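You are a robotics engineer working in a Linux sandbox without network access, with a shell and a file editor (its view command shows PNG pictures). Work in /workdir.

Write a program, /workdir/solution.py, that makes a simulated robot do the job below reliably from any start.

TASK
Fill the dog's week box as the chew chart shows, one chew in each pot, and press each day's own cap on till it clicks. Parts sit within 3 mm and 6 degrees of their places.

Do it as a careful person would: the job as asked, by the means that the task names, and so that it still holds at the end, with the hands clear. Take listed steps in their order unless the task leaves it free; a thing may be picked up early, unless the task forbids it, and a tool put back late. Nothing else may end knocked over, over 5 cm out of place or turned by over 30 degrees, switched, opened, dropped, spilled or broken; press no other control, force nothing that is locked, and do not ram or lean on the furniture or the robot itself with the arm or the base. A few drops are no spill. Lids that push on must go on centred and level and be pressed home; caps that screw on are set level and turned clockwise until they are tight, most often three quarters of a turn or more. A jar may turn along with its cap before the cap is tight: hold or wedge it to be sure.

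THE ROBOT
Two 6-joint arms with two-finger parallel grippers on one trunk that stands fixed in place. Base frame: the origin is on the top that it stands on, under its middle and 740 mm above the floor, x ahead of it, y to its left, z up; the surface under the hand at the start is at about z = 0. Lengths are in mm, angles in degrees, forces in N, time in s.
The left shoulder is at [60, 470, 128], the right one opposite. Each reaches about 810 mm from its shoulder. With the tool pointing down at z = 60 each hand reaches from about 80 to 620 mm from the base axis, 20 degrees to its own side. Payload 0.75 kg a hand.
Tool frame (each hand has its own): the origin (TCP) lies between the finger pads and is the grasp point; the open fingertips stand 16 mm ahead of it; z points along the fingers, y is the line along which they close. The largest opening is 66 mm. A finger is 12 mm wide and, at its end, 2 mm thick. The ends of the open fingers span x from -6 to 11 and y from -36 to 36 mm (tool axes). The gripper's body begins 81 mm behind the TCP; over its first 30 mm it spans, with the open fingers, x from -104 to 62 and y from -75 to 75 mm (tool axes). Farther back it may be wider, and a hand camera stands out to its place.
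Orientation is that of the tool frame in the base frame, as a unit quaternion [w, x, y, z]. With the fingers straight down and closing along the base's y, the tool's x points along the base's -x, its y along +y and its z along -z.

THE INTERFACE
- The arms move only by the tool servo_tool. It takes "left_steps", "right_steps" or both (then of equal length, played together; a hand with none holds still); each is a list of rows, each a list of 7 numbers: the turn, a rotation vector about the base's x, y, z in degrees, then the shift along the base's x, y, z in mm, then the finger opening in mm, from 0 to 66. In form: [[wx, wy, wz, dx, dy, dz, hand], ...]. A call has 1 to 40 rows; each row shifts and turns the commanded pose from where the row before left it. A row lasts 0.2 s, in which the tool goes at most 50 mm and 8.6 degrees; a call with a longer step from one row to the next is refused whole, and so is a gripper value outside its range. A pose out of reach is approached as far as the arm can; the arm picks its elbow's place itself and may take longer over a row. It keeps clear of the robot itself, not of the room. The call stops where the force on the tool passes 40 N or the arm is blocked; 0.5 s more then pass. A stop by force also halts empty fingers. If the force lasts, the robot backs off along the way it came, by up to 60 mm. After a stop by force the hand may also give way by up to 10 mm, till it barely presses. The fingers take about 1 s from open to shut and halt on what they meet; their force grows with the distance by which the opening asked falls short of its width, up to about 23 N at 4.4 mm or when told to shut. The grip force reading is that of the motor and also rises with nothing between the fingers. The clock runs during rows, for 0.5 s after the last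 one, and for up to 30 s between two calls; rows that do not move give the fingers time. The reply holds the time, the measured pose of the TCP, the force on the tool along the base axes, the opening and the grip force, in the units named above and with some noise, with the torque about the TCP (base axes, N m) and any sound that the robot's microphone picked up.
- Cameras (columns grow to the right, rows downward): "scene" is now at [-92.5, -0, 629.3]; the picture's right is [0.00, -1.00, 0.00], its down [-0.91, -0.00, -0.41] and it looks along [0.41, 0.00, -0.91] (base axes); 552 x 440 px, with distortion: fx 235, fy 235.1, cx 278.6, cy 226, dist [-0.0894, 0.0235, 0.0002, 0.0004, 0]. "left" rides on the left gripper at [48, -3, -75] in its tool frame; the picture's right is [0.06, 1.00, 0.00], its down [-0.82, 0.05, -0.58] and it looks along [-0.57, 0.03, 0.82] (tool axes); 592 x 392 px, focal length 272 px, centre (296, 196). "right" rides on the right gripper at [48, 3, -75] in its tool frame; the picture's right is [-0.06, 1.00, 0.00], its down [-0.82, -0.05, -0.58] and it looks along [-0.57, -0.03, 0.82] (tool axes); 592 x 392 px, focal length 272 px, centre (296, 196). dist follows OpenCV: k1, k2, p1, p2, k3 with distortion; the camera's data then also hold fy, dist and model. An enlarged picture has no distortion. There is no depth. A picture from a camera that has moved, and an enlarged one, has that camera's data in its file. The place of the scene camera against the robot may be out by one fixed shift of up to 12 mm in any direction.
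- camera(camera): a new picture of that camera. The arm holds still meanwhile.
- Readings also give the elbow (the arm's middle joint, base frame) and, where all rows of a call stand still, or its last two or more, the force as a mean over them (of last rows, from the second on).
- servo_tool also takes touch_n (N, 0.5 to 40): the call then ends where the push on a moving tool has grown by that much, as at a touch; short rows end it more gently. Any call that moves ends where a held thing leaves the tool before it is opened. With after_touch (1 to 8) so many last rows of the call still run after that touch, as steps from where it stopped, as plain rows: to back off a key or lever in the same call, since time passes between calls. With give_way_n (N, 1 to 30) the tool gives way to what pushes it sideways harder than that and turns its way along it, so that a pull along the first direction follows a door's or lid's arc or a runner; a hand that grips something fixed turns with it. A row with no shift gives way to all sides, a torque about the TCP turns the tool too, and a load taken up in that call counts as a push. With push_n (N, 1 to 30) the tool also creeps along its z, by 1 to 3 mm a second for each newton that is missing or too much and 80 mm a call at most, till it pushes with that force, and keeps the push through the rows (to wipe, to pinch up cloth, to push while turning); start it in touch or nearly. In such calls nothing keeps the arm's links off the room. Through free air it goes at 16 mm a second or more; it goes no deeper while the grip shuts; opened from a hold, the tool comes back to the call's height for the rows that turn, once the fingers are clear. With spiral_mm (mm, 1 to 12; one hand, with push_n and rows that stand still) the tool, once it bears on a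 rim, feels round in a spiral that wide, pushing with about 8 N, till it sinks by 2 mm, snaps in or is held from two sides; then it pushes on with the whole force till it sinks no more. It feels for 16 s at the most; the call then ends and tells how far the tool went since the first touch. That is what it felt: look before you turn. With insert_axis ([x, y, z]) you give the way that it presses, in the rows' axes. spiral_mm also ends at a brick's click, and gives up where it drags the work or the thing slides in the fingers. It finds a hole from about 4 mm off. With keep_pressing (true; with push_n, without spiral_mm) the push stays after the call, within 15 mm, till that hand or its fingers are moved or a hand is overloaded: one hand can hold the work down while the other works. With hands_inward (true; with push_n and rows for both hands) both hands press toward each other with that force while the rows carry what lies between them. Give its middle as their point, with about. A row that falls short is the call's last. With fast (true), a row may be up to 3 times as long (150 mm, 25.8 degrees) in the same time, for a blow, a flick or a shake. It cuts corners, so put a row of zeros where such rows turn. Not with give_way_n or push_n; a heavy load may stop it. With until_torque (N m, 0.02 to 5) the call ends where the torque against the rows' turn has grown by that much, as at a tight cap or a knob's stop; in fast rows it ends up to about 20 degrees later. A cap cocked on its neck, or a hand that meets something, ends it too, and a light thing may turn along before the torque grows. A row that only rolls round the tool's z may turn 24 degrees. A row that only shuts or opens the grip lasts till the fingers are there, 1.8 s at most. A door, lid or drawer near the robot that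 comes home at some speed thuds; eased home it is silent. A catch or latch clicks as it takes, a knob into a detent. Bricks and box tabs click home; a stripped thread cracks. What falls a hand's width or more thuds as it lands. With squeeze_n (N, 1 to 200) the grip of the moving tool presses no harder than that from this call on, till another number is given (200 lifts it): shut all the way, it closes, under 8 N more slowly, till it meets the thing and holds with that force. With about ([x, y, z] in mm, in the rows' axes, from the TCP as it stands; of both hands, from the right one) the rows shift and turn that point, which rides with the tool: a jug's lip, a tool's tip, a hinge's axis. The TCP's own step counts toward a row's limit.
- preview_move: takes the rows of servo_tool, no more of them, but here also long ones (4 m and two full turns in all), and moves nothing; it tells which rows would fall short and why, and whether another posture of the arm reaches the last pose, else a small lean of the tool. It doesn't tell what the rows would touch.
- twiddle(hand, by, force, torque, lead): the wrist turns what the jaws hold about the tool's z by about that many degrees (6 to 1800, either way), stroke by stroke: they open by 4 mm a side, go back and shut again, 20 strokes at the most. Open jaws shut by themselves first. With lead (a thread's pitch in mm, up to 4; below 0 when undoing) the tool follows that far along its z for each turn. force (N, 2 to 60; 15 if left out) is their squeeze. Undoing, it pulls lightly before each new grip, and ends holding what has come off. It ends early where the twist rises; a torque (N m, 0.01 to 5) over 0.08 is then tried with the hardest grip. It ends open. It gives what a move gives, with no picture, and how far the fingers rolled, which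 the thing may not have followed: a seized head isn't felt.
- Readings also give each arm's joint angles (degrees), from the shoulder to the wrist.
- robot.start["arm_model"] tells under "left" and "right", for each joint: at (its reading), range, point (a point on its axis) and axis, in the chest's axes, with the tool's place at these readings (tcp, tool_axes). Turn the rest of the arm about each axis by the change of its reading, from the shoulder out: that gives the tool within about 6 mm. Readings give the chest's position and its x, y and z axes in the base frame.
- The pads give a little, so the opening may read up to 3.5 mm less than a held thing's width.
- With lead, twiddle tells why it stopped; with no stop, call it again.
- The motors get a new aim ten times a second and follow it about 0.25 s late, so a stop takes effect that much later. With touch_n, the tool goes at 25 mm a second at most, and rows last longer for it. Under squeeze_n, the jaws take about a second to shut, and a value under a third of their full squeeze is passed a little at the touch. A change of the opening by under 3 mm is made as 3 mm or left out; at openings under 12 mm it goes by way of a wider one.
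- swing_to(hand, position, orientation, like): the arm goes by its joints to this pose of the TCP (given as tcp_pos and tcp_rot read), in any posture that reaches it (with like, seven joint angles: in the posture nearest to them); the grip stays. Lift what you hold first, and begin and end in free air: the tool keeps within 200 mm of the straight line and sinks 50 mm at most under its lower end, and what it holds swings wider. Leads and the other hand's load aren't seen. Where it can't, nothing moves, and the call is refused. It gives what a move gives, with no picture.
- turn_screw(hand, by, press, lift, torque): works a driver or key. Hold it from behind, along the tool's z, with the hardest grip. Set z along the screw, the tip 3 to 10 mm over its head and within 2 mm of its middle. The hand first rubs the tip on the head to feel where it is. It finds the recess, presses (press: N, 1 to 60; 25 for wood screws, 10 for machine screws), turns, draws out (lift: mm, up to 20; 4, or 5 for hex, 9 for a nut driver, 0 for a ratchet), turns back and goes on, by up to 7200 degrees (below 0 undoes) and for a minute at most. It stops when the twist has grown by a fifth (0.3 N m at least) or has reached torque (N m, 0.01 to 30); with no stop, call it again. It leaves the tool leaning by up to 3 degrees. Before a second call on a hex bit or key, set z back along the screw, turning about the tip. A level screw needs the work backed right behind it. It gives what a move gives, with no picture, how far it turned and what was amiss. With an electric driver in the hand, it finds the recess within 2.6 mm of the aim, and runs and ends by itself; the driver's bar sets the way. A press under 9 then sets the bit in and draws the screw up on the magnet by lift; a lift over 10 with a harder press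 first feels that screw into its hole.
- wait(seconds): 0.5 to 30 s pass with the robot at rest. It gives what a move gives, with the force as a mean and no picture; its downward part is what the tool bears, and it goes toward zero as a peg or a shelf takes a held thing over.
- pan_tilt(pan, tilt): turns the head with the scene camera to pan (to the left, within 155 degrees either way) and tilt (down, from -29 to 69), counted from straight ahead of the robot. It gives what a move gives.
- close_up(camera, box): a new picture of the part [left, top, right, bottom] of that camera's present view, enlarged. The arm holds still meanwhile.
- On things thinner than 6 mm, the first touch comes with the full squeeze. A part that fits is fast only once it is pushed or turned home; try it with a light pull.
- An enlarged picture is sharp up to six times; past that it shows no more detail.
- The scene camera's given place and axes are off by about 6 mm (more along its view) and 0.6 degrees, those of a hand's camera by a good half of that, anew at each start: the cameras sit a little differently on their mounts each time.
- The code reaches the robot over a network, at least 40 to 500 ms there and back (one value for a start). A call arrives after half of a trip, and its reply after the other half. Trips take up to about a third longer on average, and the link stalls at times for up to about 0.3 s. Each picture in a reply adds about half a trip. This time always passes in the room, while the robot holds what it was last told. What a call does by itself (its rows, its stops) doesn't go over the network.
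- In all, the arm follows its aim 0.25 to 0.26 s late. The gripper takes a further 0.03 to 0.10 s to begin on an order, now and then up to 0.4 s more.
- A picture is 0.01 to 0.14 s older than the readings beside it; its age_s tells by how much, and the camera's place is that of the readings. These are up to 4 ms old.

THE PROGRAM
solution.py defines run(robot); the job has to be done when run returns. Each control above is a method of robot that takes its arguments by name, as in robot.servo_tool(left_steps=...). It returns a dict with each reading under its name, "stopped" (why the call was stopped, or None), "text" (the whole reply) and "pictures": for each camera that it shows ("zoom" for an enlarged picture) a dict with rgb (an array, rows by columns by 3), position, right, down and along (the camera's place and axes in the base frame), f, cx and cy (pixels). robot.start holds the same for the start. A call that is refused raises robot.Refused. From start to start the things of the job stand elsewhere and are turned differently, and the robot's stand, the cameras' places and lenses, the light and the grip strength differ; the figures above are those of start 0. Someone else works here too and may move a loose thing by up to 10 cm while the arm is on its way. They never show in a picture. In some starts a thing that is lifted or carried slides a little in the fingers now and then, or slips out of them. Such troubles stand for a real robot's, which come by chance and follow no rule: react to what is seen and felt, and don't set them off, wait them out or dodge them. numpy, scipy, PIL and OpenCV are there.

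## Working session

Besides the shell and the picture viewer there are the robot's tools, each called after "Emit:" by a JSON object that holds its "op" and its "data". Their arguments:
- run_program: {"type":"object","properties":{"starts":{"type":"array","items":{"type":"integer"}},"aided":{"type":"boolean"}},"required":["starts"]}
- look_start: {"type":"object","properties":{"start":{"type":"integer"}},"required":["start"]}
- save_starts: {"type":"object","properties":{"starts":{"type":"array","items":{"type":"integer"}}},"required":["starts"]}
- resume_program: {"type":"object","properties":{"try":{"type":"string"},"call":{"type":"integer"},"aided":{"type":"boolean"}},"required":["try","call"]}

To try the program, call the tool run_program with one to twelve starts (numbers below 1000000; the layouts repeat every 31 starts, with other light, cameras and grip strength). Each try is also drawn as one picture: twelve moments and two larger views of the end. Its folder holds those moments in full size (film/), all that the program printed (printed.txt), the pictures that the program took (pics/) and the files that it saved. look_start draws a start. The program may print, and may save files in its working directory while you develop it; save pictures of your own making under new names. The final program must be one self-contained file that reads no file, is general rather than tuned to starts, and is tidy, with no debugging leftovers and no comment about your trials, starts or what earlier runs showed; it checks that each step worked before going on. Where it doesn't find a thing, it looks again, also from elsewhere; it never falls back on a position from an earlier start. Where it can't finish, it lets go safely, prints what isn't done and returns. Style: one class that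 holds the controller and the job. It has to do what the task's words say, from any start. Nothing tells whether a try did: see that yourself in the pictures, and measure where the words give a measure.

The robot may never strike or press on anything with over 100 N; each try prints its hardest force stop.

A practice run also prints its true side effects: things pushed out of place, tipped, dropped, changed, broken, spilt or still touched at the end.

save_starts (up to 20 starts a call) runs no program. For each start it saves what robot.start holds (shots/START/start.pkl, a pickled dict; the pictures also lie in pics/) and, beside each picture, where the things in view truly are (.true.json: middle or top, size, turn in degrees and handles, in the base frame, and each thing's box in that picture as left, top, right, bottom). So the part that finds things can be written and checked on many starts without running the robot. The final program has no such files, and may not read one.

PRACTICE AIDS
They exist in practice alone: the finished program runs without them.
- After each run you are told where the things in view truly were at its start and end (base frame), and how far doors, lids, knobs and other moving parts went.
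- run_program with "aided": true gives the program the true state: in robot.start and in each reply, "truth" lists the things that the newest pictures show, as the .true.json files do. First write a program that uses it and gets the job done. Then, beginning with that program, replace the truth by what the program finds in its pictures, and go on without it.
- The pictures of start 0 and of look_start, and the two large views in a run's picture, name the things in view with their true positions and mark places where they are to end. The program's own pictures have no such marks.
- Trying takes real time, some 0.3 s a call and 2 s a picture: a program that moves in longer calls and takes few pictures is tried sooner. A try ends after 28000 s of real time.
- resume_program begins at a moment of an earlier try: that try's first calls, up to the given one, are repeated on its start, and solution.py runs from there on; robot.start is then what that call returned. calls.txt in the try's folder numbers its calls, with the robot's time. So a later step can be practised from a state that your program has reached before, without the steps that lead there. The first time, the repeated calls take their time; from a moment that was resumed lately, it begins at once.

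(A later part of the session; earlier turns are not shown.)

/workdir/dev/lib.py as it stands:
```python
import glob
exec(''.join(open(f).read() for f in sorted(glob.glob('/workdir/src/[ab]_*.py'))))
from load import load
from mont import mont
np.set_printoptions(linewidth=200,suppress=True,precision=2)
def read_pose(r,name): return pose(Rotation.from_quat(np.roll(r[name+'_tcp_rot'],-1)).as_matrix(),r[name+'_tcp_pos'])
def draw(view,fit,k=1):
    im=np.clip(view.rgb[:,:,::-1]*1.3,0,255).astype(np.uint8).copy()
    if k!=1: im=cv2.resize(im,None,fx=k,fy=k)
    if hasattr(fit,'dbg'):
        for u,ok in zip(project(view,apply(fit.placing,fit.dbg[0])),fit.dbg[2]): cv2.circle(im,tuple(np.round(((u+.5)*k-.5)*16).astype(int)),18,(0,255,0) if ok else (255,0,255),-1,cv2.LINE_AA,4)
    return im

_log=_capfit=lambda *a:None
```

```bash
cd /workdir; cat dev/exp_pot.py dev/t_desc.py dev/t_inpot.py dev/t_inpot2.py; cat dev/full.py; cat dev/rec.py; diff src/c_job.py src_v3/c_job.py
```

```text
def run(robot):
    robot=_Rec(robot);t=_time.time();job=WeekBoxJob(robot)
    try:
        job.survey()
        for day,opening in ((0,17),(6,20.5)):
            try:
                arm,stance,view=job.visit(day)
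                job.grip(arm,opening,squeeze_n=200);axes=tool_axes(*stance[3:])
                def target():
                    job.look(arm,job.box);return apply(job.box.pose,pot_middle(day,35))
                job.hover(arm,pose(axes,apply(job.box.pose,pot_middle(day,35))-axes@TIP),9)
                job.line_up(arm,lambda:TIP,target,.6);job.lower(arm,TIP,39,learn=False);job.line_up(arm,lambda:TIP,target,.6)
                last=None;still=0
                for i in range(12):
                    job.lift(arm,-1.5,learn=False);p=apply(inv(job.box.pose)@job.tool(arm),TIP)-pot_middle(day,0)
                    log('PROBE',opening,p,job.reply[arm.name+'_force'],arm.width,'lean',stance_of(job.tool(arm))[4]/DEG)
                    still=still+1 if last is not None and last-p[2]<.4 else 0;last=p[2]
                    if still>1: break
                job.look(arm,job.box);log('PROBED',opening,apply(inv(job.box.pose)@job.tool(arm),TIP)-pot_middle(day,0),arm.width,'lean',stance_of(job.tool(arm))[4]/DEG)
                job.lift(arm,30,learn=False)
            except RuntimeError as e: log('TROUBLE',e)
        plain=job.next_step
        job.next_step=lambda a:(lambda s:s if s and s[0]==job.fill else None)(plain(a))
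        job.work()
    except Exception: log('CRASH',_tb.format_exc());print(_tb.format_exc()[-600:])
    finally: log('END calls',len(robot.log),'real',_time.time()-t,'sim',job.reply['time_s']);robot.save();_pk.dump(_FITS,open('fits.pkl','wb'))
import sys,re
from lib import *
for a in sys.argv[1:]:
    d,n=a.split(':');d='runs/'+d;n=int(n);L=load(d,False);print('=====',a)
    lines={}
    for l in open(d+'/dev.txt'):
        m=re.match(r'\[(\d+)\] (.*)',l)
        if m: lines.setdefault(int(m[1]),[]).append(m[2])
    k=n
    while not any(x.startswith('route') for x in lines.get(k,[])): k-=1
    arm='left' if L[n][1].get('camera')=='left' or 'left_steps' in L[n][1] else 'right'
    for j in range(k+1,n+5):
        l=L[j];r=l[2];s=''
        if l[0]=='servo_tool': s=f"rows {len(l[1][arm+'_steps'])} tcp {np.array(r[arm+'_tcp_pos'])} F {np.array(r[arm+'_force'])} w {r[arm+'_gripper_width']} g {r[arm+'_grip_force']} q {np.array(r[arm+'_joint angles'])[[0,1,3,4,5,6]]}"
        T=r.get('truth')
        if T:
            b=[t for t in T if t['name']=='week box'];c=[t for t in T if t['name'].endswith('chew')]
            p=np.array(L[j-1][2][arm+'_tcp_pos']) if arm+'_tcp_pos' in L[j-1][2] else None
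            if c and p is not None: c=min(c,key=lambda t:np.linalg.norm(t['centre']-p));s+=f" chew {c['centre']} t{c['tilt']}"
            if b: s+=f" box {b[0]['centre'][:2]}"
        print(j,l[0][:3],s,' | '.join(x for x in lines.get(j,[])))
# t_inpot.py rundirs : each chew's offset from its pot's middle, from the hand picture after its release
import sys,re,json,os
from boxes import *
from multiprocessing import Pool
MENU='flea joint skin joint joint skin joint'.split()
def one(d):
    s,P,T=steps(d);ns=[m.start() for m in re.finditer('zzzzzz',s)];out=[];last=None
    L=load(d,False) if os.path.exists(d+'/log.pkl') else None
    G={n:white_balance(pic(f'{d}/pics/000_{n}.png')) for n in('left','right')}
    for a,b in zip(ns,ns[1:]):
        if len(out)==7: break
        if not re.search('sssCss$',s[a:b]): continue
        k=b-2;name=P[k][:-4].split('_')[-1];sd=-1 if name=='right' else 1
        p=join_tiles([pic(P[a+1+j]) for j in range(6)]);last=find_box(make_view(p,white_balance(p)),set(),last);box=level_pose(last)
        given=pose(np.c_[[.06*sd,1,0],[-.82,.05*sd,-.58],[-.57,.03*sd,.82]],(48,-3*sd,-75));u,_,w=np.linalg.svd(given[:3,:3]);given[:3,:3]=u@w
        mount=given@pose(place=-find_fingers(make_view(pic(f'{d}/pics/000_{name}.png'),G[name]),inv(given),66)[0])
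        v=make_view(pic(P[k]),G[name]);cov=[apply(inv(mount),x) for side in (-1,1) for x in finger_shapes(side,35)]
        pl=inv(v.pose)@box;parts=box_parts(inv(pl)[:3,3]);S=np.diag(np.r_[10,10,8,3*DEG,3*DEG,4*DEG]**2)
        pl=pl@small_pose(best_step(v,parts,pl,cov,S));f=fit_outline(v,parts,pl,pl,S,cov,(10,6,4,3,3));pl=f.placing
        day=int(round(apply(inv(pl)@inv(mount),TIP)[0]/46))+3;kind=MENU[day]
        K=4;c=project(v,apply(pl,pot_middle(day)));o=c-60;xs,ys=np.meshgrid(*[np.arange(0,120,1/K)]*2);px=np.dstack([xs,ys])+o
        def mask(pts):
            m=np.zeros(xs.shape,np.uint8);cv2.fillConvexPoly(m,np.round((silhouette(v,pts)[1]-o)*K*4).astype(np.int32),1,shift=2);return m>0
        ap=mask(apply(pl,ring(14.3,36,48,pot_middle(day))))&(sample((paint(v,cov)<0).astype(np.float32),px)>.99)
        rgb=sample(v.rgb,px);hue=COLOURS[kind][0]*DEG;t=tint(rgb)@(np.cos(hue),np.sin(hue))*(rgb.sum(2)+10)**.8;y=np.clip(t/np.percentile(t[ap],80),0,1)[ap]-.5
        sh=chew_shape(kind,False)+(0,0,14);sh=sh[sh[:,2]>24];sh=np.vstack([sh,sh[sh[:,2]<28.5]-(0,0,1)])
        def score(x): return y[mask(apply(pl,sh@rot_z(x[2]).T+pot_middle(day,0)+(*x[:2],0)))[ap]].sum()
        n=CHEWS[kind][0];best=max(((i,j,w) for i in range(-6,7,2) for j in range(-6,7,2) for w in (np.arange(4)*np.pi/2/n if kind!='joint' else [0])),key=score)
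        for st in (1,1,.5,.25): best=max((np.add(best,(i*st,j*st,w*st*.1)) for i in(-1,0,1) for j in(-1,0,1) for w in(-1,0,1)),key=score)
        tr=None
        if L:
            Tr=L[k][2].get('truth',[]);B=[t for t in Tr if t['name']=='week box']
            if B:
                bx=pose(rot_z(B[0]['yaw']*DEG),[*B[0]['centre'][:2],0]);tr=min((apply(inv(bx),t['centre'])[:2]-pot_middle(day)[:2] for t in Tr if t['name'].endswith('chew')),key=np.linalg.norm)
        im=(255*np.clip(rgb[:,:,::-1]/200,0,1)**.55).astype(np.uint8).copy()
        cv2.polylines(im,[np.round((silhouette(v,apply(pl,sh@rot_z(best[2]).T+pot_middle(day,0)+(*best[:2],0)))[1]-o)*K).astype(np.int32)],1,(0,255,255),1)
        cv2.polylines(im,[np.round((project(v,apply(pl,ring(15,36,48,pot_middle(day))))-o)*K).astype(np.int32)],1,(255,0,255),1)
        cv2.putText(im,f'{d[-3:]} d{day} {np.hypot(*best[:2]):.1f}',(5,35),0,1.2,(0,255,255),2)
        tool=inv(pl)@inv(mount);st=stance_of(tool);out.append((d,k,day,best[:2],tr,im,f.share,name,kind,st[3],st[4],tool[2,1]))
    return out
if __name__=='__main__':
    with Pool(2) as Q: O=sum(Q.map(one,sys.argv[1:],1),[])
    O.sort(key=lambda o:-np.hypot(*o[3]));r=np.array([np.hypot(*o[3]) for o in O])
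    print(len(O),'offset pct',np.percentile(r,[50,75,90,95,100]),'>3:',(r>3).sum(),'>2.5:',(r>2.5).sum())
    D=np.array([o[3]-o[4] for o in O if o[4] is not None and np.hypot(*o[4])<9])
    if len(D): print('vs truth',D.mean(0),D.std(0))
    for o in O[:8]: print(o[0][5:],o[1],o[2],o[3],o[4],round(o[6],2))
    import pickle;pickle.dump([o[:5]+o[6:] for o in O],open('dev/inpot.pkl','wb'))
    cv2.imwrite('dev/m.png',mont([o[5] for o in O[:8]],4,300))
import pickle,sys
from lib import *
O=sum((pickle.load(open(f,'rb')) for f in sys.argv[1:]),[])
X=np.array([(rot_z(-o[8])[:2,:2]@o[3]) for o in O]);arm=np.array([o[6] for o in O]);kind=np.array([o[7] for o in O]);lean=np.array([o[9] for o in O])/DEG;roll=np.array([o[10] for o in O])/DEG;run=np.array([o[0][5:] for o in O])
print('all',X.mean(0),X.std(0))
for a in('left','right'):
    for k in('flea','joint','skin'):
        m=(arm==a)&(kind==k);print(a,k,m.sum(),X[m].mean(0),X[m].std(0))
for lo,hi in((-40,6),(6,16),(16,40)):
    m=(lean>lo)&(lean<=hi);print('lean',lo,hi,m.sum(),X[m].mean(0),X[m].std(0))
print('roll',roll.mean(),roll.std(),np.corrcoef(roll,X[:,1])[0,1])
g=np.array([r+a for r,a in zip(run,arm)]);res=np.array([X[i]-X[(g==g[i])&(np.arange(len(g))!=i)].mean(0) for i in range(len(g)) if (g==g[i]).sum()>2]);print('leave-one-out by run+arm',res.std(0))
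print(np.histogram(X[:,1],np.arange(-4.25,4.3,.5))[0]);print(np.histogram(X[:,0],np.arange(-4.25,4.3,.5))[0])
Y=np.array([(*(rot_z(-o[8])[:2,:2]@o[3]),*(rot_z(-o[8])[:2,:2]@o[4])) for o in O if o[4] is not None and np.hypot(*o[4])<9])
if len(Y): print('pic-truth',(Y[:,:2]-Y[:,2:]).mean(0),(Y[:,:2]-Y[:,2:]).std(0),'common sd',[np.sqrt(np.cov(Y[:,i],Y[:,i+2])[0,1]).round(2) for i in(0,1)],'truth sd',Y[:,2:].std(0))
def run(robot):
    robot=_Rec(robot);t=_time.time();job=WeekBoxJob(robot)
    try: job.work()
    except Exception: log('CRASH',_tb.format_exc());print(_tb.format_exc()[-600:])
    finally: log('END calls',len(robot.log),'real',_time.time()-t,'sim',job.reply['time_s']);robot.save();_pk.dump(_FITS,open('fits.pkl','wb'))

import pickle as _pk, os as _os, time as _time, traceback as _tb
_OUT=open('dev.txt','w')
np.set_printoptions(linewidth=220,suppress=True,precision=2)
def _log(*a): print(f'[{len(_R.log)-1}]',*[round(float(x),2) if isinstance(x,(float,np.floating)) else x for x in a],file=_OUT,flush=True)
log=_log
class _Rec:
    def __init__(s,robot):
        global _R; _R=s
        s._r=robot; s.start=robot.start; s.Refused=robot.Refused; s.log=[('start',{},s._strip(robot.start),'')]; s.tag=''; s.truth={}; s.now=[]; s._t(robot.start)
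    def _t(s,r):
        if r.get('truth'): s.now=r['truth']; s.truth.update({t['name']:t for t in r['truth']})
    def _strip(s,r):
        r=dict(r); r['pictures']={c:{k:v for k,v in p.items() if k!='rgb'} for c,p in r.get('pictures',{}).items()}; return r
    def __getattr__(s,n):
        f=getattr(s._r,n)
        def g(**k):
            r=f(**k); s.log.append((n,k,s._strip(r),s.tag)); s._t(r)
            if r.get('stopped'): log('STOPPED',r['stopped'])
            if r.get('heard'): log('SOUND',r['heard'])
            if n=='servo_tool':
                for l in r.get('text','').split('\n'):
                    if ':' not in l[:28] and l.strip() and 'joints allow' not in l: log('TEXT',l[:200])
            return r
        return g
    def save(s): _pk.dump(s.log,open('log.pkl','wb'))
_fit=fit_outline;_N=[0];_FITS=[]
def fit_outline(view,parts,*a,**k):
    _DBG[:]=[];f=_fit(view,parts,*a,**k);n=len(_R.log)-1;_N[0]+=1;_R.fit=f
    if view.size[0]>1000: return f
    _FITS.append((n,view.pose,parts[0][1],a,f))
    im=(255*np.clip(view.rgb[:,:,::-1]/230,0,1)**.7).astype(np.uint8).copy()
    if _DBG:
        for u,ok in zip(project(view,apply(f.placing,_DBG[0])),_DBG[2]): cv2.circle(im,tuple(np.round(u*16).astype(int)),16,(0,255,0) if ok else (255,0,255),-1,cv2.LINE_AA,4)
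    cv2.putText(im,f'{n} {parts[0][1]} {f.share:.2f}',(4,18),0,.6,(0,255,255),2)
    cv2.imwrite(f'fit_{n:04d}_{_N[0]:04d}.jpg',im,[1,80]);log('fit',parts[0][1],f.share)
    return f
def _surveyed(s,view):
    n=len(_R.log)-1;im=np.clip(view.rgb[:,:,::-1],0,255).astype(np.uint8).copy()
    for t in s.loose:
        u=project(view,apply(inv(view.pose),t.pose[:3,3]+(0,0,10))).astype(int);cv2.putText(im,t.colour[:3],tuple(u+(12,-12)),0,.5,(0,255,255),1)
    cv2.imwrite(f'sv_{n:04d}.jpg',im,[1,85])
    log('SURVEY box',s.box.pose[:2,3],yaw_of(s.box.pose)/DEG,'pots',''.join((s.chew_in_pot(view,d) or '-')[0] for d in range(7)),'filled',sorted(s.filled),'capped',sorted(s.capped),'loose',' '.join('%s(%d,%d)'%(t.colour[:3],*t.pose[:2,3]) for t in s.loose))

def _capfit(view,colour,expected,placing,edges,within):
    n=len(_R.log)-1;_N[0]+=1;d=inv(expected)@placing
    im=(255*np.clip(view.rgb[:,:,::-1]/230,0,1)**.7).astype(np.uint8).copy()
    for u in project(view,apply(placing,np.vstack([ring(20,16,32),ring(21.5,0,32)]))): cv2.circle(im,tuple(np.round(u*16).astype(int)),14,(0,255,255),-1,cv2.LINE_AA,4)
    cv2.putText(im,f'{n} {colour} {edges:.2f} {within:.2f}',(4,18),0,.6,(0,255,255),2)
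    cv2.imwrite(f'fit_{n:04d}_{_N[0]:04d}.jpg',im,[1,80]);log('capfit',colour,edges,within,'moved',d[:3,3],tilt_of(d)/DEG)
10,12c10,12
<     bends = np.array([*np.array(model["point"])[[1, 3, 5]], model["tcp"]])
<     arm = SimpleNamespace(name=name, side=1 if name == "left" else -1, shoulder=bends[0] + start["chest position"],
<                           links=np.linalg.norm(np.diff(bends, axis=0), axis=1))
---
>     points = np.array(model["point"])
>     arm = SimpleNamespace(name=name, side=1 if name == "left" else -1, shoulder=points[1] + start["chest position"],
>                           links=np.linalg.norm(np.diff([points[1], points[3], points[5], model["tcp"]], axis=0), axis=1))
241,243c241
<         if thing.kind == "box":
<             return box_parts(inv(placing)[:3, 3], self.capped)
<         return [(loose_shape(thing), thing.colour)]
---
>         return box_parts(inv(placing)[:3, 3], self.capped) if thing.kind == "box" else [(loose_shape(thing), thing.colour)]
281,282c279
<         step = step_of(inv(expected) @ fit.placing)
<         return SimpleNamespace(**vars(fit), step=step, slopes=slopes, spread=spread, thing=thing)
---
>         return SimpleNamespace(**vars(fit), step=step_of(inv(expected) @ fit.placing), slopes=slopes, spread=spread, thing=thing)
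294,295c291
<         spread_left = np.linalg.inv(np.linalg.inv(fit.spread) + fit.weight)
<         arm.offset_doubt = arm.offset_doubt - gain @ (fit.spread - spread_left) @ gain.T
---
>         arm.offset_doubt = arm.offset_doubt - gain @ (fit.spread - np.linalg.inv(np.linalg.inv(fit.spread) + fit.weight)) @ gain.T
333,334c329
<         around = ring(32 if thing.kind == "cap" else 21, 8, 12) + thing.pose[:3, 3]
<         view = self.hand_view(arm, around if enlarged else None)
---
>         view = self.hand_view(arm, ring(32 if thing.kind == "cap" else 21, 8, 12) + thing.pose[:3, 3] if enlarged else None)
337,340c332
<             if arm.held.kind == "cap":
<                 require(self.locate_held(arm, view), f"the {arm.held.name} sits askew in the fingers")
<             elif (self.tool(arm) @ arm.grasp)[2, 3] > POT_TOP + 1:  # Any lower, the pot hides the chew's foot.
<                 self.locate_held(arm, view)
---
>             require(self.locate_held(arm, view) or arm.held.kind == "chew", f"the {arm.held.name} sits askew in the fingers")
424,425c416
<             for spot in spots[:count]:
<                 self.loose.append(make_thing(kind, colour, pose(place=(*spot[:2], self.floor(spot, kind)))))
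---
>             self.loose += [make_thing(kind, colour, pose(place=(*spot[:2], self.floor(spot, kind)))) for spot in spots[:count]]
481,483c472,473
<             for day in range(7):
<                 radius, top = (CAP_RADIUS, CAP_SEAT + HEIGHT + 1) if day in self.capped else (POT_RADIUS, POT_TOP)
<                 found += [] if day == pot else [post(apply(self.box.pose, pot_middle(day)), radius, top, 2)]
---
>             found += [post(apply(self.box.pose, pot_middle(day)), *((CAP_RADIUS, 45) if day in self.capped else (POT_RADIUS, POT_TOP)), 2)
>                       for day in range(7) if day != pot]
533,535c523,524
<         order = np.argsort(np.linalg.norm(grid - near, axis=1) - 4 * np.minimum(room, 70))
<         for spot in grid[order[room[order] > 48]]:
<             if len(spots) < count and all(np.linalg.norm(spot - other) > 55 for other in spots):
---
>         for spot in grid[np.argsort(np.linalg.norm(grid - near, axis=1) - 4 * np.minimum(room, 70))]:
>             if len(spots) < count and room[(grid == spot).all(1)] > 48 and all(np.linalg.norm(spot - other) > 55 for other in spots):
542,543c531
<         puts = [self.pot_stances(arm, day, CAP_SEAT + 1 + hold.height, hold.opening - 8, things[0])
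<                 for arm in self.arms]
---
>         puts = [self.pot_stances(arm, day, CAP_SEAT + 1 + hold.height, hold.opening - 8, things[0]) for arm in self.arms]
572,574c560
<         ends = [[goal]]
<         if day is not None:
<             ends += [[goal + np.r_[side * self.box.pose[:3, 1], 0, 0], goal] for side in (-65, 55)]
---
>         ends = [[goal]] + [[goal + np.r_[side * self.box.pose[:3, 1], 0, 0], goal] for side in (-65, 55) if day is not None]
579c565
<                 stops += [[np.r_[place, (start[2] + goal[2]) / 2, yaw, 0]] for yaw in np.linspace(start[3], goal[3], 3)]
---
>                 stops += [[np.r_[place, (start[2] + goal[2]) / 2, yaw, 0]] for yaw in (start[3], (start[3] + goal[3]) / 2, goal[3])]
582,583c568
<         costs = [0.1 * len(path) + (0.4 * (gaps(path, below)[0].min(0) < 15).sum() if arm.held else 0)
<                  for path in paths]
---
>         costs = [0.1 * len(path) + (0.4 * (gaps(path, below)[0].min(0) < 15).sum() if arm.held else 0) for path in paths]
715,720d699
<     def lowest_foot(self, arm):
<         """How low the held chew's foot can go in a pot's middle before the fingers come near its rim."""
<         tool = self.tool(arm)
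<         edges = apply(tool, finger_edges(arm.width)) - apply(tool, arm.grasp[:3, 3])
<         return max(POT_TOP - edges[np.hypot(*edges[:, :2].T) > POT_BORE - RIM_GAP, 2].min(), BOARD_TOP + 3)
< 
722d700
<         """The fingers do not fit into a pot: the chew is let go as low as they allow, so that it lands centred."""
727,728c705,706
<             z = self.lowest_foot(arm)
<             if abs(self.over_pot(arm, day, z, 0.8)) < 1.3:
---
>             hanging = self.tool(arm)[2, :3] @ (TIP - arm.grasp[:3, 3])
>             if abs(self.over_pot(arm, day, DROP_HEIGHT - hanging, 0.8)) < 1.3:
730,731c708
<             self.lower(arm, arm.grasp[:3, 3], z, learn=False)
<         _log('tips', apply(inv(self.box.pose) @ self.tool(arm), TIP) - pot_middle(day, 0), 'z', z, 'lean', stance_of(self.tool(arm))[4] / DEG, 'w', arm.width, arm.held.colour, arm.name)  # DEV
---
>             self.lower(arm, TIP, DROP_HEIGHT, learn=False)
733,735c710,711
<         self.release(arm, 3.6)
<         view = self.look(arm, self.box)
<         require(self.chew_in_pot(view, day) == self.menu[day], f"no chew shows in {DAYS[day]}'s pot")
---
>         self.release(arm, 5)
>         require(self.chew_in_pot(self.look(arm, self.box), day) == self.menu[day], f"no chew shows in {DAYS[day]}'s pot")
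853,854c829
<                 place = self.box.pose @ pose(place=pot_middle(day, CAP_SEAT + 4))
<                 self.loose.append(make_thing("cap", DAYS[day], place))
---
>                 self.loose.append(make_thing("cap", DAYS[day], self.box.pose @ pose(place=pot_middle(day, CAP_SEAT + 4))))
859,860c834
<         pots = apply(self.box.pose, [pot_middle(day) for day in range(7)])
<         days = sorted(range(7), key=lambda day: np.linalg.norm(pots[day] - self.arms[1].shoulder))
---
>         days = sorted(range(7), key=lambda day: np.linalg.norm(apply(self.box.pose, pot_middle(day)) - self.arms[1].shoulder))
891,892c865
<         undone = [f"{DAYS[day]}'s {'cap' if day in self.filled else 'chew and cap'}"
<                   for day in range(7) if day not in self.clicked]
---
>         undone = [f"{DAYS[day]}'s {'cap' if day in self.filled else 'chew and cap'}" for day in range(7) if day not in self.clicked]
```

```bash
cd /workdir; ls runs | tail -15; grep -n "def finger_edges" -A14 src/b_vision.py; grep -n "def finger_shapes" -A22 src/b_vision.py; python3 dev/t_desc.py 028_start65:96 028_start231:327 028_start228:307 2>&1 | cut -c1-260
```

```text
027_start39
027_start56
027_start59
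028_start100
028_start208
028_start224
028_start225
028_start228
028_start229
028_start230
028_start231
028_start232
028_start58
028_start65
028_start66
65:def finger_edges(opening):
66-    """Points along the outer edges of both fingertips."""
67-    return np.array([(x, side * (opening / 2 + 1.85 + 0.57 * back), 16 - back) for back in np.arange(0, 14, 0.25)
68-                     for side in (-1, 1) for x in (-1.2 - 0.36 * back, 8.7 + 0.2 * back)])
69-
70-
71-def finger_shapes(side, opening):
72-    """A finger and the links beside it."""
73-    root, links = (np.array([(x, y + opening / 2, z) for x, z in ((near, -40), (-25, -49)) for y in ys]) * (1, side, 1)
74-                   for near, ys in ((20, (5, 29)), (25, (20, 70))))
75-    return np.vstack([fingertip_outline(side, opening), root]), links
76-
77-
78-def box_parts(eye, capped=()):
79-    """The week box as convex (points, colour) parts, those first that are covered when seen from eye."""
71:def finger_shapes(side, opening):
72-    """A finger and the links beside it."""
73-    root, links = (np.array([(x, y + opening / 2, z) for x, z in ((near, -40), (-25, -49)) for y in ys]) * (1, side, 1)
74-                   for near, ys in ((20, (5, 29)), (25, (20, 70))))
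75-    return np.vstack([fingertip_outline(side, opening), root]), links
76-
77-
78-def box_parts(eye, capped=()):
79-    """The week box as convex (points, colour) parts, those first that are covered when seen from eye."""
80-    board = [rounded((BOARD_HALF[0] - inset, BOARD_HALF[1] - inset), 4 - inset, z)
81-             for z, inset in ((0, 2), (2, 0), (BOARD_TOP - 2.4, 0), (BOARD_TOP - 1, 0.6), (BOARD_TOP - 0.4, 2))]
82-    sides = [(x, y, z) for x in np.linspace(-160, 160, 9) for y in (-BOARD_HALF[1], BOARD_HALF[1]) for z in (2, 12)]
83-    parts = [(np.vstack(board + [sides]), "wood")]
84-    parts += [(rounded((20, 10), 5, BOARD_TOP, (pot_middle(day)[0], LABEL_Y)), DAYS[day]) for day in range(7)]
85-    for day in sorted(range(7), key=lambda day: -abs(pot_middle(day)[0] - eye[0])):
86-        levels = ((POT_RADIUS, BOARD_TOP - 0.4), (POT_RADIUS, POT_TOP - 0.7), (POT_RADIUS - 0.7, POT_TOP))
87-        parts.append((np.vstack([ring(r, z, 48, pot_middle(day)) for r, z in levels]), "grey"))
88-        if day in capped:
89-            parts.append((cap_shape() + pot_middle(day, CAP_SEAT), DAYS[day]))
90-    return parts
91-
92-
93-_DBG = []  # DEV
===== 028_start65:96
74 ser rows 34 tcp [314.3 -61.7  92.3] F [-3.6  3.3 -1.7] w 17.2 g 3.7 q [63.2 44.2 48.3  3.7 76.6  1.6] chew [270.0, 422.0, 12.0] t0 box [299.0, 76.0] 
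75 cam  chew [315.0, -58.0, 66.0] t2 box [299.0, 76.0] fit joint 0.94 | fit wood 0.93
76 ser rows 9 tcp [316.5 -68.9  79.6] F [  9.5 -16.7   2.3] w 17.2 g 4.3 q [63.5 44.9 49.7  3.4 72.8  1.8] box [299.0, 76.0] 
77 cam  chew [317.0, -65.0, 53.0] t4 box [299.0, 76.0] fit joint 0.91 | fit wood 0.95 | line_up [-3.74  2.69]
78 ser rows 7 tcp [312.  -66.1  74.3] F [ 0.2  0.7 -1.2] w 17.2 g 4.2 q [63.7 44.9 50.6  3.5 73.   1.8] box [299.0, 76.0] 
79 cam  chew [313.0, -63.0, 48.0] t3 box [299.0, 76.0] fit joint 0.94 | fit wood 0.92 | line_up [0.39 0.71]
80 cam  box [299.0, 76.0] fit joint 0.94 | fit wood 0.92 | line_up [ 1.43 -1.21]
81 ser rows 7 tcp [312.6 -66.8  75.1] F [-4.4  8.1 -3.9] w 17.2 g 3.9 q [63.7 44.9 50.6  3.3 72.9  1.8] box [299.0, 76.0] 
82 cam  chew [314.0, -63.0, 49.0] t3 box [299.0, 76.0] fit joint 0.97 | fit wood 0.92 | line_up [ 0.59 -0.92]
83 ser rows 7 tcp [312.9 -67.2  76.1] F [ 3.  -5.8 -0.4] w 17.2 g 4.1 q [63.7 44.8 50.4  3.3 72.8  1.8] box [299.0, 76.0] 
84 cam  chew [314.0, -64.0, 50.0] t3 box [299.0, 76.0] fit joint 0.94 | fit wood 0.91 | line_up [ 0.3  -0.29]
85 ser rows 10 tcp [312.6 -66.   58. ] F [  4.7 -11.5   1.6] w 17.2 g 4.5 q [63.7 46.5 50.5  3.3 72.6  1.8] box [299.0, 76.0] 
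86 ser rows 7 tcp [312.4 -65.3  53.5] F [  6.  -12.8  -0.4] w 17.2 g 3.9 q [63.7 46.5 51.4  3.4 71.7  1.8] chew [313.0, -61.0, 27.0] t2 box [299.0, 76.0] 
87 ser rows 7 tcp [312.1 -65.9  58.2] F [ 3.9 -8.8  0.3] w 17.2 g 3.8 q [63.7 45.9 51.8  3.6 71.4  1.8] chew [313.0, -62.0, 32.0] t2 box [299.0, 76.0] 
88 cam  chew [313.0, -62.0, 32.0] t2 box [299.0, 76.0] fit wood 0.89 | line_up [-0.21  0.37]
89 ser rows 7 tcp [312.5 -66.5  59.1] F [ 1.  -3.5 -0.1] w 17.2 g 4.4 q [63.7 45.9 51.6  3.6 71.4  1.8] box [299.0, 76.0] 
90 ser rows 7 tcp [311.9 -66.1  53.4] F [  6.5 -14.7   0.3] w 17.2 g 4.5 q [63.6 46.3 51.9  3.7 71.1  1.8] chew [312.0, -62.0, 27.0] t2 box [299.0, 76.0] 
91 cam  chew [312.0, -62.0, 27.0] t2 box [299.0, 76.0] fit wood 0.92 | line_up [-0.04  0.97]
92 ser rows 7 tcp [311.4 -65.6  52.4] F [ 1.5 -2.5 -1.2] w 17.2 g 3.9 q [63.7 46.3 52.2  3.7 71.   1.8] box [299.0, 76.0] 
93 cam  chew [312.0, -61.0, 26.0] t2 box [299.0, 76.0] fit wood 0.89 | line_up [0.17 0.62]
94 ser rows 7 tcp [312.  -67.1  56.3] F [  5.8 -12.2   1. ] w 17.2 g 4.2 q [63.6 46.1 51.8  3.8 71.   1.7] box [299.0, 76.0] 
95 ser rows 7 tcp [312.5 -67.7  57.7] F [-0.1 -0.3 -1.1] w 17.2 g 3.8 q [63.6 46.1 51.6  3.8 71.   1.7] chew [313.0, -64.0, 31.0] t3 box [299.0, 76.0] 
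96 ser rows 7 tcp [314.  -68.   57.5] F [-0.4  1.3 -1.2] w 17.2 g 4.4 q [63.5 46.4 51.   3.8 71.3  1.7] chew [315.0, -64.0, 32.0] t3 box [299.0, 76.0] tips [ 3.52  2.47 36.72] z 19.81 lean 10.86 w 17.2 joint left | at release [ 3.14  2.35 22.78]
97 ser rows 2 tcp [313.4 -69.2  58. ] F [ 2.8 -5.3  0.8] w 21.1 g 0.1 q [63.6 46.4 51.   3.8 71.1  1.7] chew [315.0, -67.0, 22.0] t0 box [299.0, 76.0] 
98 ser rows 11 tcp [315.5 -72.   83.3] F [ 2.6 -6.9 -0.1] w 21.1 g 0.1 q [63.6 44.  51.   3.7 70.8  1.7] chew [315.0, -67.0, 22.0] t0 box [299.0, 76.0] 
99 ser rows 2 tcp [315.3 -72.1  83.6] F [-3.2  5.4 -2.7] w 36.3 g 0.1 q [63.6 44.  51.   3.8 70.8  1.7] chew [315.0, -67.0, 22.0] t0 box [299.0, 76.0] 
100 cam  chew [315.0, -67.0, 22.0] t0 box [299.0, 76.0] fit wood 0.91
===== 028_start231:327
301 ser rows 26 tcp [351.1  14.5  86.3] F [ 0.1  0.5 -1.3] w 16.1 g 3.8 q [57.4 43.  51.   0.1 88.  -4.9] chew [250.0, 310.0, 12.0] t0 box [328.0, -34.0] 
302 cam  chew [346.0, 10.0, 71.0] t1 box [328.0, -34.0] fit skin 0.84 | fit wood 0.97
303 ser rows 9 tcp [350.8  13.7  72.1] F [ 2.9 -3.9 -1. ] w 16.1 g 3.8 q [57.4 42.2 55.2  0.2 83.2 -4.9] box [328.0, -34.0] 
304 cam  chew [346.0, 9.0, 57.0] t2 box [328.0, -34.0] fit skin 0.92 | fit wood 0.96 | line_up [-1.28  1.42]
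305 ser rows 7 tcp [349.8  15.7  71.8] F [ 1.6 -2.1 -2.3] w 16.1 g 3.5 q [57.4 42.1 55.3  0.2 83.7 -4.9] box [328.0, -34.0] 
306 cam  chew [345.0, 10.0, 56.0] t1 box [328.0, -34.0] fit skin 1.0 | fit wood 0.96 | line_up [-0.44 -0.1 ]
307 ser rows 8 tcp [349.1  16.   65.6] F [ 1.  -2.7 -0.1] w 16.1 g 4.0 q [57.4 42.9 55.2  0.3 83.9 -4.9] box [328.0, -34.0] 
308 ser rows 7 tcp [349.5  15.4  65.8] F [-6.6 10.1 -3.7] w 16.1 g 4.2 q [57.4 42.9 55.1  0.4 83.7 -5. ] chew [344.0, 10.0, 50.0] t1 box [328.0, -34.0] 
309 ser rows 7 tcp [350.1  14.4  65.6] F [-2.8  4.2 -2.7] w 16.1 g 3.9 q [57.4 42.9 55.1  0.4 83.4 -5. ] chew [345.0, 9.0, 50.0] t1 box [328.0, -34.0] 
310 cam  chew [345.0, 9.0, 50.0] t1 box [328.0, -34.0] fit skin 0.88 | fit wood 0.95 | line_up [ 0.06 -0.06]
311 ser rows 10 tcp [349.7  15.5  48.9] F [ 4.1 -8.1  1.5] w 16.1 g 4.1 q [57.4 44.7 55.1  0.4 83.1 -5. ] box [328.0, -34.0] 
312 ser rows 7 tcp [350.2  15.2  48.7] F [-3.7  5.8 -1.5] w 16.1 g 3.5 q [57.3 44.7 55.1  0.4 83.  -5. ] chew [345.0, 10.0, 33.0] t0 box [328.0, -34.0] 
313 ser rows 7 tcp [350.4  15.   48.6] F [-3.3  5.3 -2.1] w 16.1 g 4.1 q [57.3 44.7 55.1  0.3 82.8 -5.1] chew [345.0, 10.0, 33.0] t0 box [328.0, -34.0] 
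314 cam  chew [345.0, 10.0, 33.0] t0 box [328.0, -34.0] fit wood 0.94 | line_up [-1.89  1.33]
315 ser rows 7 tcp [348.5  16.2  49.4] F [-6.3 10.9 -4.6] w 16.1 g 3.9 q [57.3 44.7 55.   0.6 83.6 -5.1] box [328.0, -34.0] 
316 cam  chew [343.0, 11.0, 34.0] t1 box [328.0, -34.0] fit wood 0.94 | line_up [0.07 0.15]
317 ser rows 7 tcp [349.2  16.1  51. ] F [-2.9  4.2 -0.1] w 16.1 g 3.8 q [57.3 44.7 54.6  0.6 83.9 -5.1] box [328.0, -34.0] 
318 ser rows 8 tcp [349.5  15.7  47.2] F [-2.9  3.9 -1.8] w 16.1 g 3.6 q [57.3 45.1 54.7  0.6 83.6 -5.2] chew [344.0, 11.0, 32.0] t1 box [328.0, -34.0] 
319 ser rows 7 tcp [350.2  15.6  48.1] F [-0.2 -0.3 -0.3] w 16.1 g 3.7 q [57.2 45.1 54.4  0.6 83.7 -5.3] chew [344.0, 11.0, 32.0] t1 box [328.0, -34.0] 
320 cam  chew [344.0, 11.0, 32.0] t1 box [328.0, -34.0] fit wood 0.95 | line_up [-1.05  0.51]
321 ser rows 7 tcp [350.   15.9  48.7] F [-5.5  8.4 -3.5] w 16.1 g 3.9 q [57.2 45.1 54.3  0.6 83.9 -5.3] box [328.0, -34.0] 
322 cam  chew [344.0, 11.0, 33.0] t1 box [328.0, -34.0] fit wood 0.95 | line_up [-0.91  0.08]
323 ser rows 7 tcp [349.7  15.8  49.2] F [-0.8  1.2 -1.2] w 16.1 g 4.0 q [57.2 45.1 54.3  0.7 84.1 -5.3] box [328.0, -34.0] 
324 cam  chew [344.0, 11.0, 34.0] t1 box [328.0, -34.0] fit wood 0.94 | line_up [-0.56  0.2 ]
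325 ser rows 7 tcp [350.   16.2  46.5] F [-4.4  5.8 -1.8] w 16.1 g 4.1 q [57.2 45.4 54.2  0.7 84.  -5.3] box [328.0, -34.0] 
326 ser rows 7 tcp [350.5  15.3  46.6] F [-3.6  5.4 -1.6] w 16.1 g 3.7 q [57.2 45.5 54.2  0.7 83.8 -5.3] chew [345.0, 10.0, 31.0] t1 box [328.0, -34.0] 
327 ser rows 7 tcp [350.8  14.9  46.5] F [-3.7  3.5 -2.3] w 16.1 g 4.4 q [57.1 45.5 54.1  0.7 83.7 -5.3] chew [345.0, 10.0, 31.0] t1 box [328.0, -34.0] tips [ 1.19  1.61 34.23] z 22.17 lean -0.15 w 16.1 skin left | at release [ 1.7   2.25 23.73]
328 ser rows 2 tcp [350.   14.   47.1] F [  7.7 -12.9   5.2] w 20.0 g 0.0 q [57.3 45.4 54.2  0.8 83.5 -5.3] chew [344.0, 9.0, 22.0] t0 box [328.0, -34.0] 
329 ser rows 11 tcp [352.2  10.2  71.6] F [ 1.  -2.8 -1.9] w 20.0 g 0.1 q [57.3 43.2 53.5  0.8 83.9 -5.3] chew [345.0, 9.0, 22.0] t0 box [329.0, -34.0] 
330 ser rows 2 tcp [352.3  10.3  69.6] F [ 2.5 -4.7 -0.4] w 36.1 g 0.0 q [57.3 43.1 53.9  0.8 83.5 -5.3] chew [345.0, 9.0, 22.0] t0 box [329.0, -34.0] 
331 cam  chew [345.0, 9.0, 22.0] t0 box [329.0, -34.0] fit wood 0.93
===== 028_start228:307
291 ser rows 20 tcp [383.3 175.   81.5] F [-0.5  0.6  0.2] w 17.5 g 2.4 q [44.2 21.3 89.3 -4.3 71.8  8.1] chew [295.0, 447.0, 12.0] t0 box [283.0, 196.0] 
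292 cam  chew [377.0, 174.0, 68.0] t1 box [283.0, 196.0] fit joint 0.85 | fit wood 0.89
293 ser rows 9 tcp [380.  168.   71.1] F [-4.6  4.5 -2.9] w 17.5 g 2.4 q [45.  20.6 92.5 -3.9 66.3  8.6] box [283.0, 196.0] 
294 cam  chew [374.0, 166.0, 58.0] t3 box [283.0, 196.0] fit joint 1.0 | fit wood 0.86 | line_up [-0.58  1.34]
295 ser rows 9 tcp [379.7 168.1  62.8] F [ 2.  -2.3 -0.1] w 17.5 g 2.7 q [45.  21.7 92.3 -3.9 66.2  8.6] box [283.0, 196.0] 
296 cam  chew [374.0, 166.0, 49.0] t2 box [283.0, 196.0] fit joint 1.0 | fit wood 0.88 | line_up [0.36 0.41]
297 ser rows 10 tcp [378.5 169.6  51.5] F [-2.6  1.5 -0.1] w 17.5 g 2.6 q [45.  23.3 92.3 -3.9 66.3  8.6] box [283.0, 196.0] 
298 ser rows 8 tcp [378.7 169.5  51.5] F [-5.   6.  -1.7] w 17.5 g 2.5 q [45.  23.3 92.2 -3.9 66.3  8.6] chew [372.0, 168.0, 38.0] t1 box [283.0, 196.0] 
299 ser rows 8 tcp [378.8 170.1  47.4] F [-3.8  2.2 -4. ] w 17.5 g 1.9 q [44.9 23.9 92.2 -3.9 66.3  8.5] chew [372.0, 169.0, 34.0] t1 box [283.0, 196.0] 
300 cam  chew [372.0, 169.0, 34.0] t1 box [283.0, 196.0] fit wood 0.87 | line_up [-0.04  0.36]
301 ser rows 7 tcp [379.3 169.8  47.5] F [ 0.7  0.  -1.6] w 17.5 g 2.3 q [44.9 23.9 92.1 -3.9 66.2  8.5] box [283.0, 196.0] 
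302 ser rows 7 tcp [379.5 169.8  47.5] F [ 3.8 -4.6  2.3] w 17.5 g 2.4 q [44.8 23.9 92.1 -3.9 66.2  8.4] chew [373.0, 168.0, 34.0] t1 box [283.0, 196.0] 
303 ser rows 7 tcp [379.4 170.   47.5] F [-1.9  1.1 -2.8] w 17.5 g 2.1 q [44.8 23.9 92.1 -3.9 66.3  8.4] chew [373.0, 169.0, 34.0] t1 box [283.0, 196.0] 
304 cam  chew [373.0, 169.0, 34.0] t1 box [283.0, 196.0] fit wood 0.89 | line_up [-0.62  0.38]
305 ser rows 7 tcp [379.6 170.   47.6] F [-3.3  2.3 -1.6] w 17.5 g 2.6 q [44.8 23.9 92.1 -3.9 66.3  8.3] box [283.0, 196.0] 
306 ser rows 7 tcp [379.6 170.   47.8] F [-4.9  5.8 -2.5] w 17.5 g 2.3 q [44.8 23.9 92.  -3.9 66.4  8.3] chew [373.0, 169.0, 35.0] t1 box [283.0, 196.0] 
307 ser rows 7 tcp [379.7 169.9  48.3] F [-5.6  4.9 -2.8] w 17.5 g 2.2 q [44.8 24.  91.8 -3.9 66.6  8.3] chew [373.0, 169.0, 35.0] t1 box [283.0, 196.0] tips [-1.65  0.89 35.91] z 24.27 lean 0.12 w 17.5 joint left | at release [-1.2   0.5  26.59]
308 ser rows 2 tcp [380.1 170.1  48.3] F [ 3.7 -3.6  2.8] w 20.2 g 0.1 q [44.8 23.9 91.8 -3.9 66.6  8.4] chew [375.0, 170.0, 22.0] t0 box [284.0, 196.0] 
309 ser rows 12 tcp [383.7 167.   77.9] F [ 3.5 -3.2  1.6] w 21.6 g 0.0 q [44.7 20.1 91.8 -3.7 66.5  8.2] chew [375.0, 169.0, 22.0] t0 box [284.0, 195.0] 
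310 ser rows 2 tcp [383.6 167.   77.8] F [ 2.5 -2.5  1.4] w 36.5 g 0.1 q [44.7 20.1 91.8 -3.7 66.5  8.2] chew [375.0, 169.0, 22.0] t0 box [284.0, 195.0] 
311 cam  chew [375.0, 169.0, 22.0] t0 box [284.0, 195.0] fit wood 0.91
```

```bash
cd /workdir; grep -h PROBE runs/028_start*/dev.txt | grep PROBED | cut -c1-200; grep -h "tips" runs/028_start*/dev.txt | head -40 | cut -c1-200
```

```text
[43] PROBED 17 [-1.   -0.81 30.88] 17.1 lean -0.95
[65] PROBED 20.5 [-0.57 -0.62 41.21] 20.3 lean 10.52
[42] PROBED 17 [ 0.45  0.97 40.61] 16.9 lean 1.4
[75] PROBED 20.5 [-0.63 -2.3  39.1 ] 20.8 lean 0.23
[34] PROBED 17 [-2.39  1.54 33.75] 16.5 lean -1.46
[50] PROBED 20.5 [ 2.86 -1.25 39.21] 20.5 lean 11.36
[25] PROBED 17 [-0.1   0.58 39.31] 17.5 lean 0.67
[62] PROBED 20.5 [ 0.74 -0.67 32.97] 20.1 lean -0.48
[33] PROBED 17 [-1.31  1.35 33.76] 16.5 lean 1.37
[56] PROBED 20.5 [ 0.52  1.64 38.13] 20.2 lean 0.36
[35] PROBED 17 [-0.76 -0.29 38.91] 16.8 lean 0.41
[58] PROBED 20.5 [ 1.4  -1.34 32.98] 19.8 lean 13.01
[39] PROBED 17 [-0.95  0.19 32.18] 17.5 lean -0.03
[65] PROBED 20.5 [-2.73  1.49 39.07] 20.8 lean 0.5
[34] PROBED 17 [ 2.8   1.88 39.98] 16.6 lean 1.98
[60] PROBED 20.5 [-1.73  2.25 39.86] 20.9 lean 2.43
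[39] PROBED 17 [ 0.88 -1.01 36.88] 17.3 lean 0.61
[66] PROBED 20.5 [ 0.72  1.1  38.57] 20.9 lean 0.49
[38] PROBED 17 [ 1.32  2.29 38.28] 17.4 lean 0.6
[77] PROBED 20.5 [-0.13 -0.06 31.4 ] 20.4 lean -0.56
[30] PROBED 17 [ 1.59  1.3  41.41] 16.8 lean 1.23
[56] PROBED 20.5 [-0.5   0.63 36.39] 20.3 lean 20.5
[39] PROBED 17 [ 1.45  0.72 40.28] 17.4 lean 1.1
[63] PROBED 20.5 [-1.82  1.8  42.33] 20.6 lean 1.98
[126] tips [ 0.44 -0.66 32.79] z 21.81 lean -0.28 w 15.1 flea right
[189] tips [-0.13 -0.21 33.94] z 21.11 lean -0.67 w 17.1 joint right
[236] tips [-0.35 -0.8  35.16] z 22.5 lean 20.05 w 15.9 skin left
[283] tips [-0.66  0.37 35.47] z 23.79 lean 10.9 w 17.1 joint left
[326] tips [ 0.99 -0.16 33.98] z 22.76 lean 0.24 w 17.1 joint left
[364] tips [-0.92 -0.71 32.96] z 22.15 lean -0.01 w 16.2 skin left
[400] tips [ 0.43  0.65 33.95] z 23.47 lean 0.14 w 17.4 joint left
[115] tips [ 2.77  0.93 35.38] z 23.06 lean 20.3 w 17.2 joint left
[169] tips [ 0.27  0.12 33.65] z 22.5 lean 9.81 w 16.1 skin left
[220] tips [ 0.4   0.12 33.57] z 22.01 lean -0.22 w 17.0 joint left
[254] tips [ 0.9  -0.25 34.43] z 20.64 lean -0.5 w 17.2 joint left
[294] tips [ 1.19  0.22 33.32] z 20.71 lean -0.07 w 16.1 skin left
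[337] tips [ 0.94  0.   33.44] z 23.72 lean -1.1 w 17.0 joint left
[394] tips [ 1.26  0.18 31.85] z 22.73 lean 0.11 w 15.3 flea left
[115] tips [ 1.73 -0.02 32.55] z 21.39 lean -1.43 w 15.2 flea right
[183] tips [ 1.05 -0.91 34.21] z 23.33 lean 0.01 w 17.3 joint right
[220] tips [ 0.76  0.55 35.52] z 24.36 lean 20.43 w 16.0 skin left
[269] tips [-0.59  0.05 34.3 ] z 22.24 lean 9.75 w 17.3 joint left
[309] tips [ 2.08  1.53 36.46] z 25.68 lean -0.27 w 17.3 joint left
[351] tips [ 0.33  0.41 33.25] z 22.17 lean -0.4 w 16.3 skin left
[390] tips [ 0.03  0.78 33.71] z 20.18 lean -0.64 w 17.3 joint left
[125] tips [-0.47  0.52 32.66] z 22.15 lean -0.64 w 16.9 joint right
[192] tips [-0.45 -0.17 32.93] z 22.37 lean -1.21 w 16.0 skin right
[250] tips [-0.37 -0.15 33.71] z 22.86 lean -0.36 w 17.3 joint right
[306] tips [ 0.34  0.55 34.03] z 23.55 lean 20.46 w 16.9 joint left
[351] tips [ 0.92  0.29 33.46] z 21.66 lean 9.82 w 16.0 skin left
[391] tips [-0.95 -0.45 33.36] z 22.82 lean 0.3 w 16.9 joint left
[439] tips [ 0.17 -1.22 32.66] z 21.57 lean -0.13 w 15.2 flea left
[96] tips [ 0.44  0.09 34.49] z 22.88 lean -0.37 w 17.5 joint left
[144] tips [-1.18  1.88 34.87] z 22.92 lean -1.1 w 16.0 skin left
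[190] tips [-1.13  1.19 34.86] z 24.59 lean -1.36 w 17.1 joint left
[231] tips [-0.18 -0.69 33.69] z 22.28 lean -1.15 w 16.9 joint left
[268] tips [-0.35 -0.35 33.29] z 21.83 lean -0.54 w 16.2 skin left
[307] tips [-1.65  0.89 35.91] z 24.27 lean 0.12 w 17.5 joint left
[358] tips [-0.73  0.07 32.72] z 21.81 lean 0.03 w 15.3 flea left
[122] tips [ 0.76 -0.77 32.73] z 21.13 lean -0.53 w 15.0 flea right
[188] tips [ 0.3   0.17 33.73] z 22.27 lean -0.03 w 17.0 joint right
[269] tips [ 0.44  1.07 31.36] z 21.05 lean 0.81 w 16.2 skin right
[331] tips [ 0.97 -0.24 33.98] z 22.7 lean -0.42 w 17.2 joint right
[401] tips [ 0.57  0.26 33.94] z 21.86 lean -0.03 w 17.0 joint right
```

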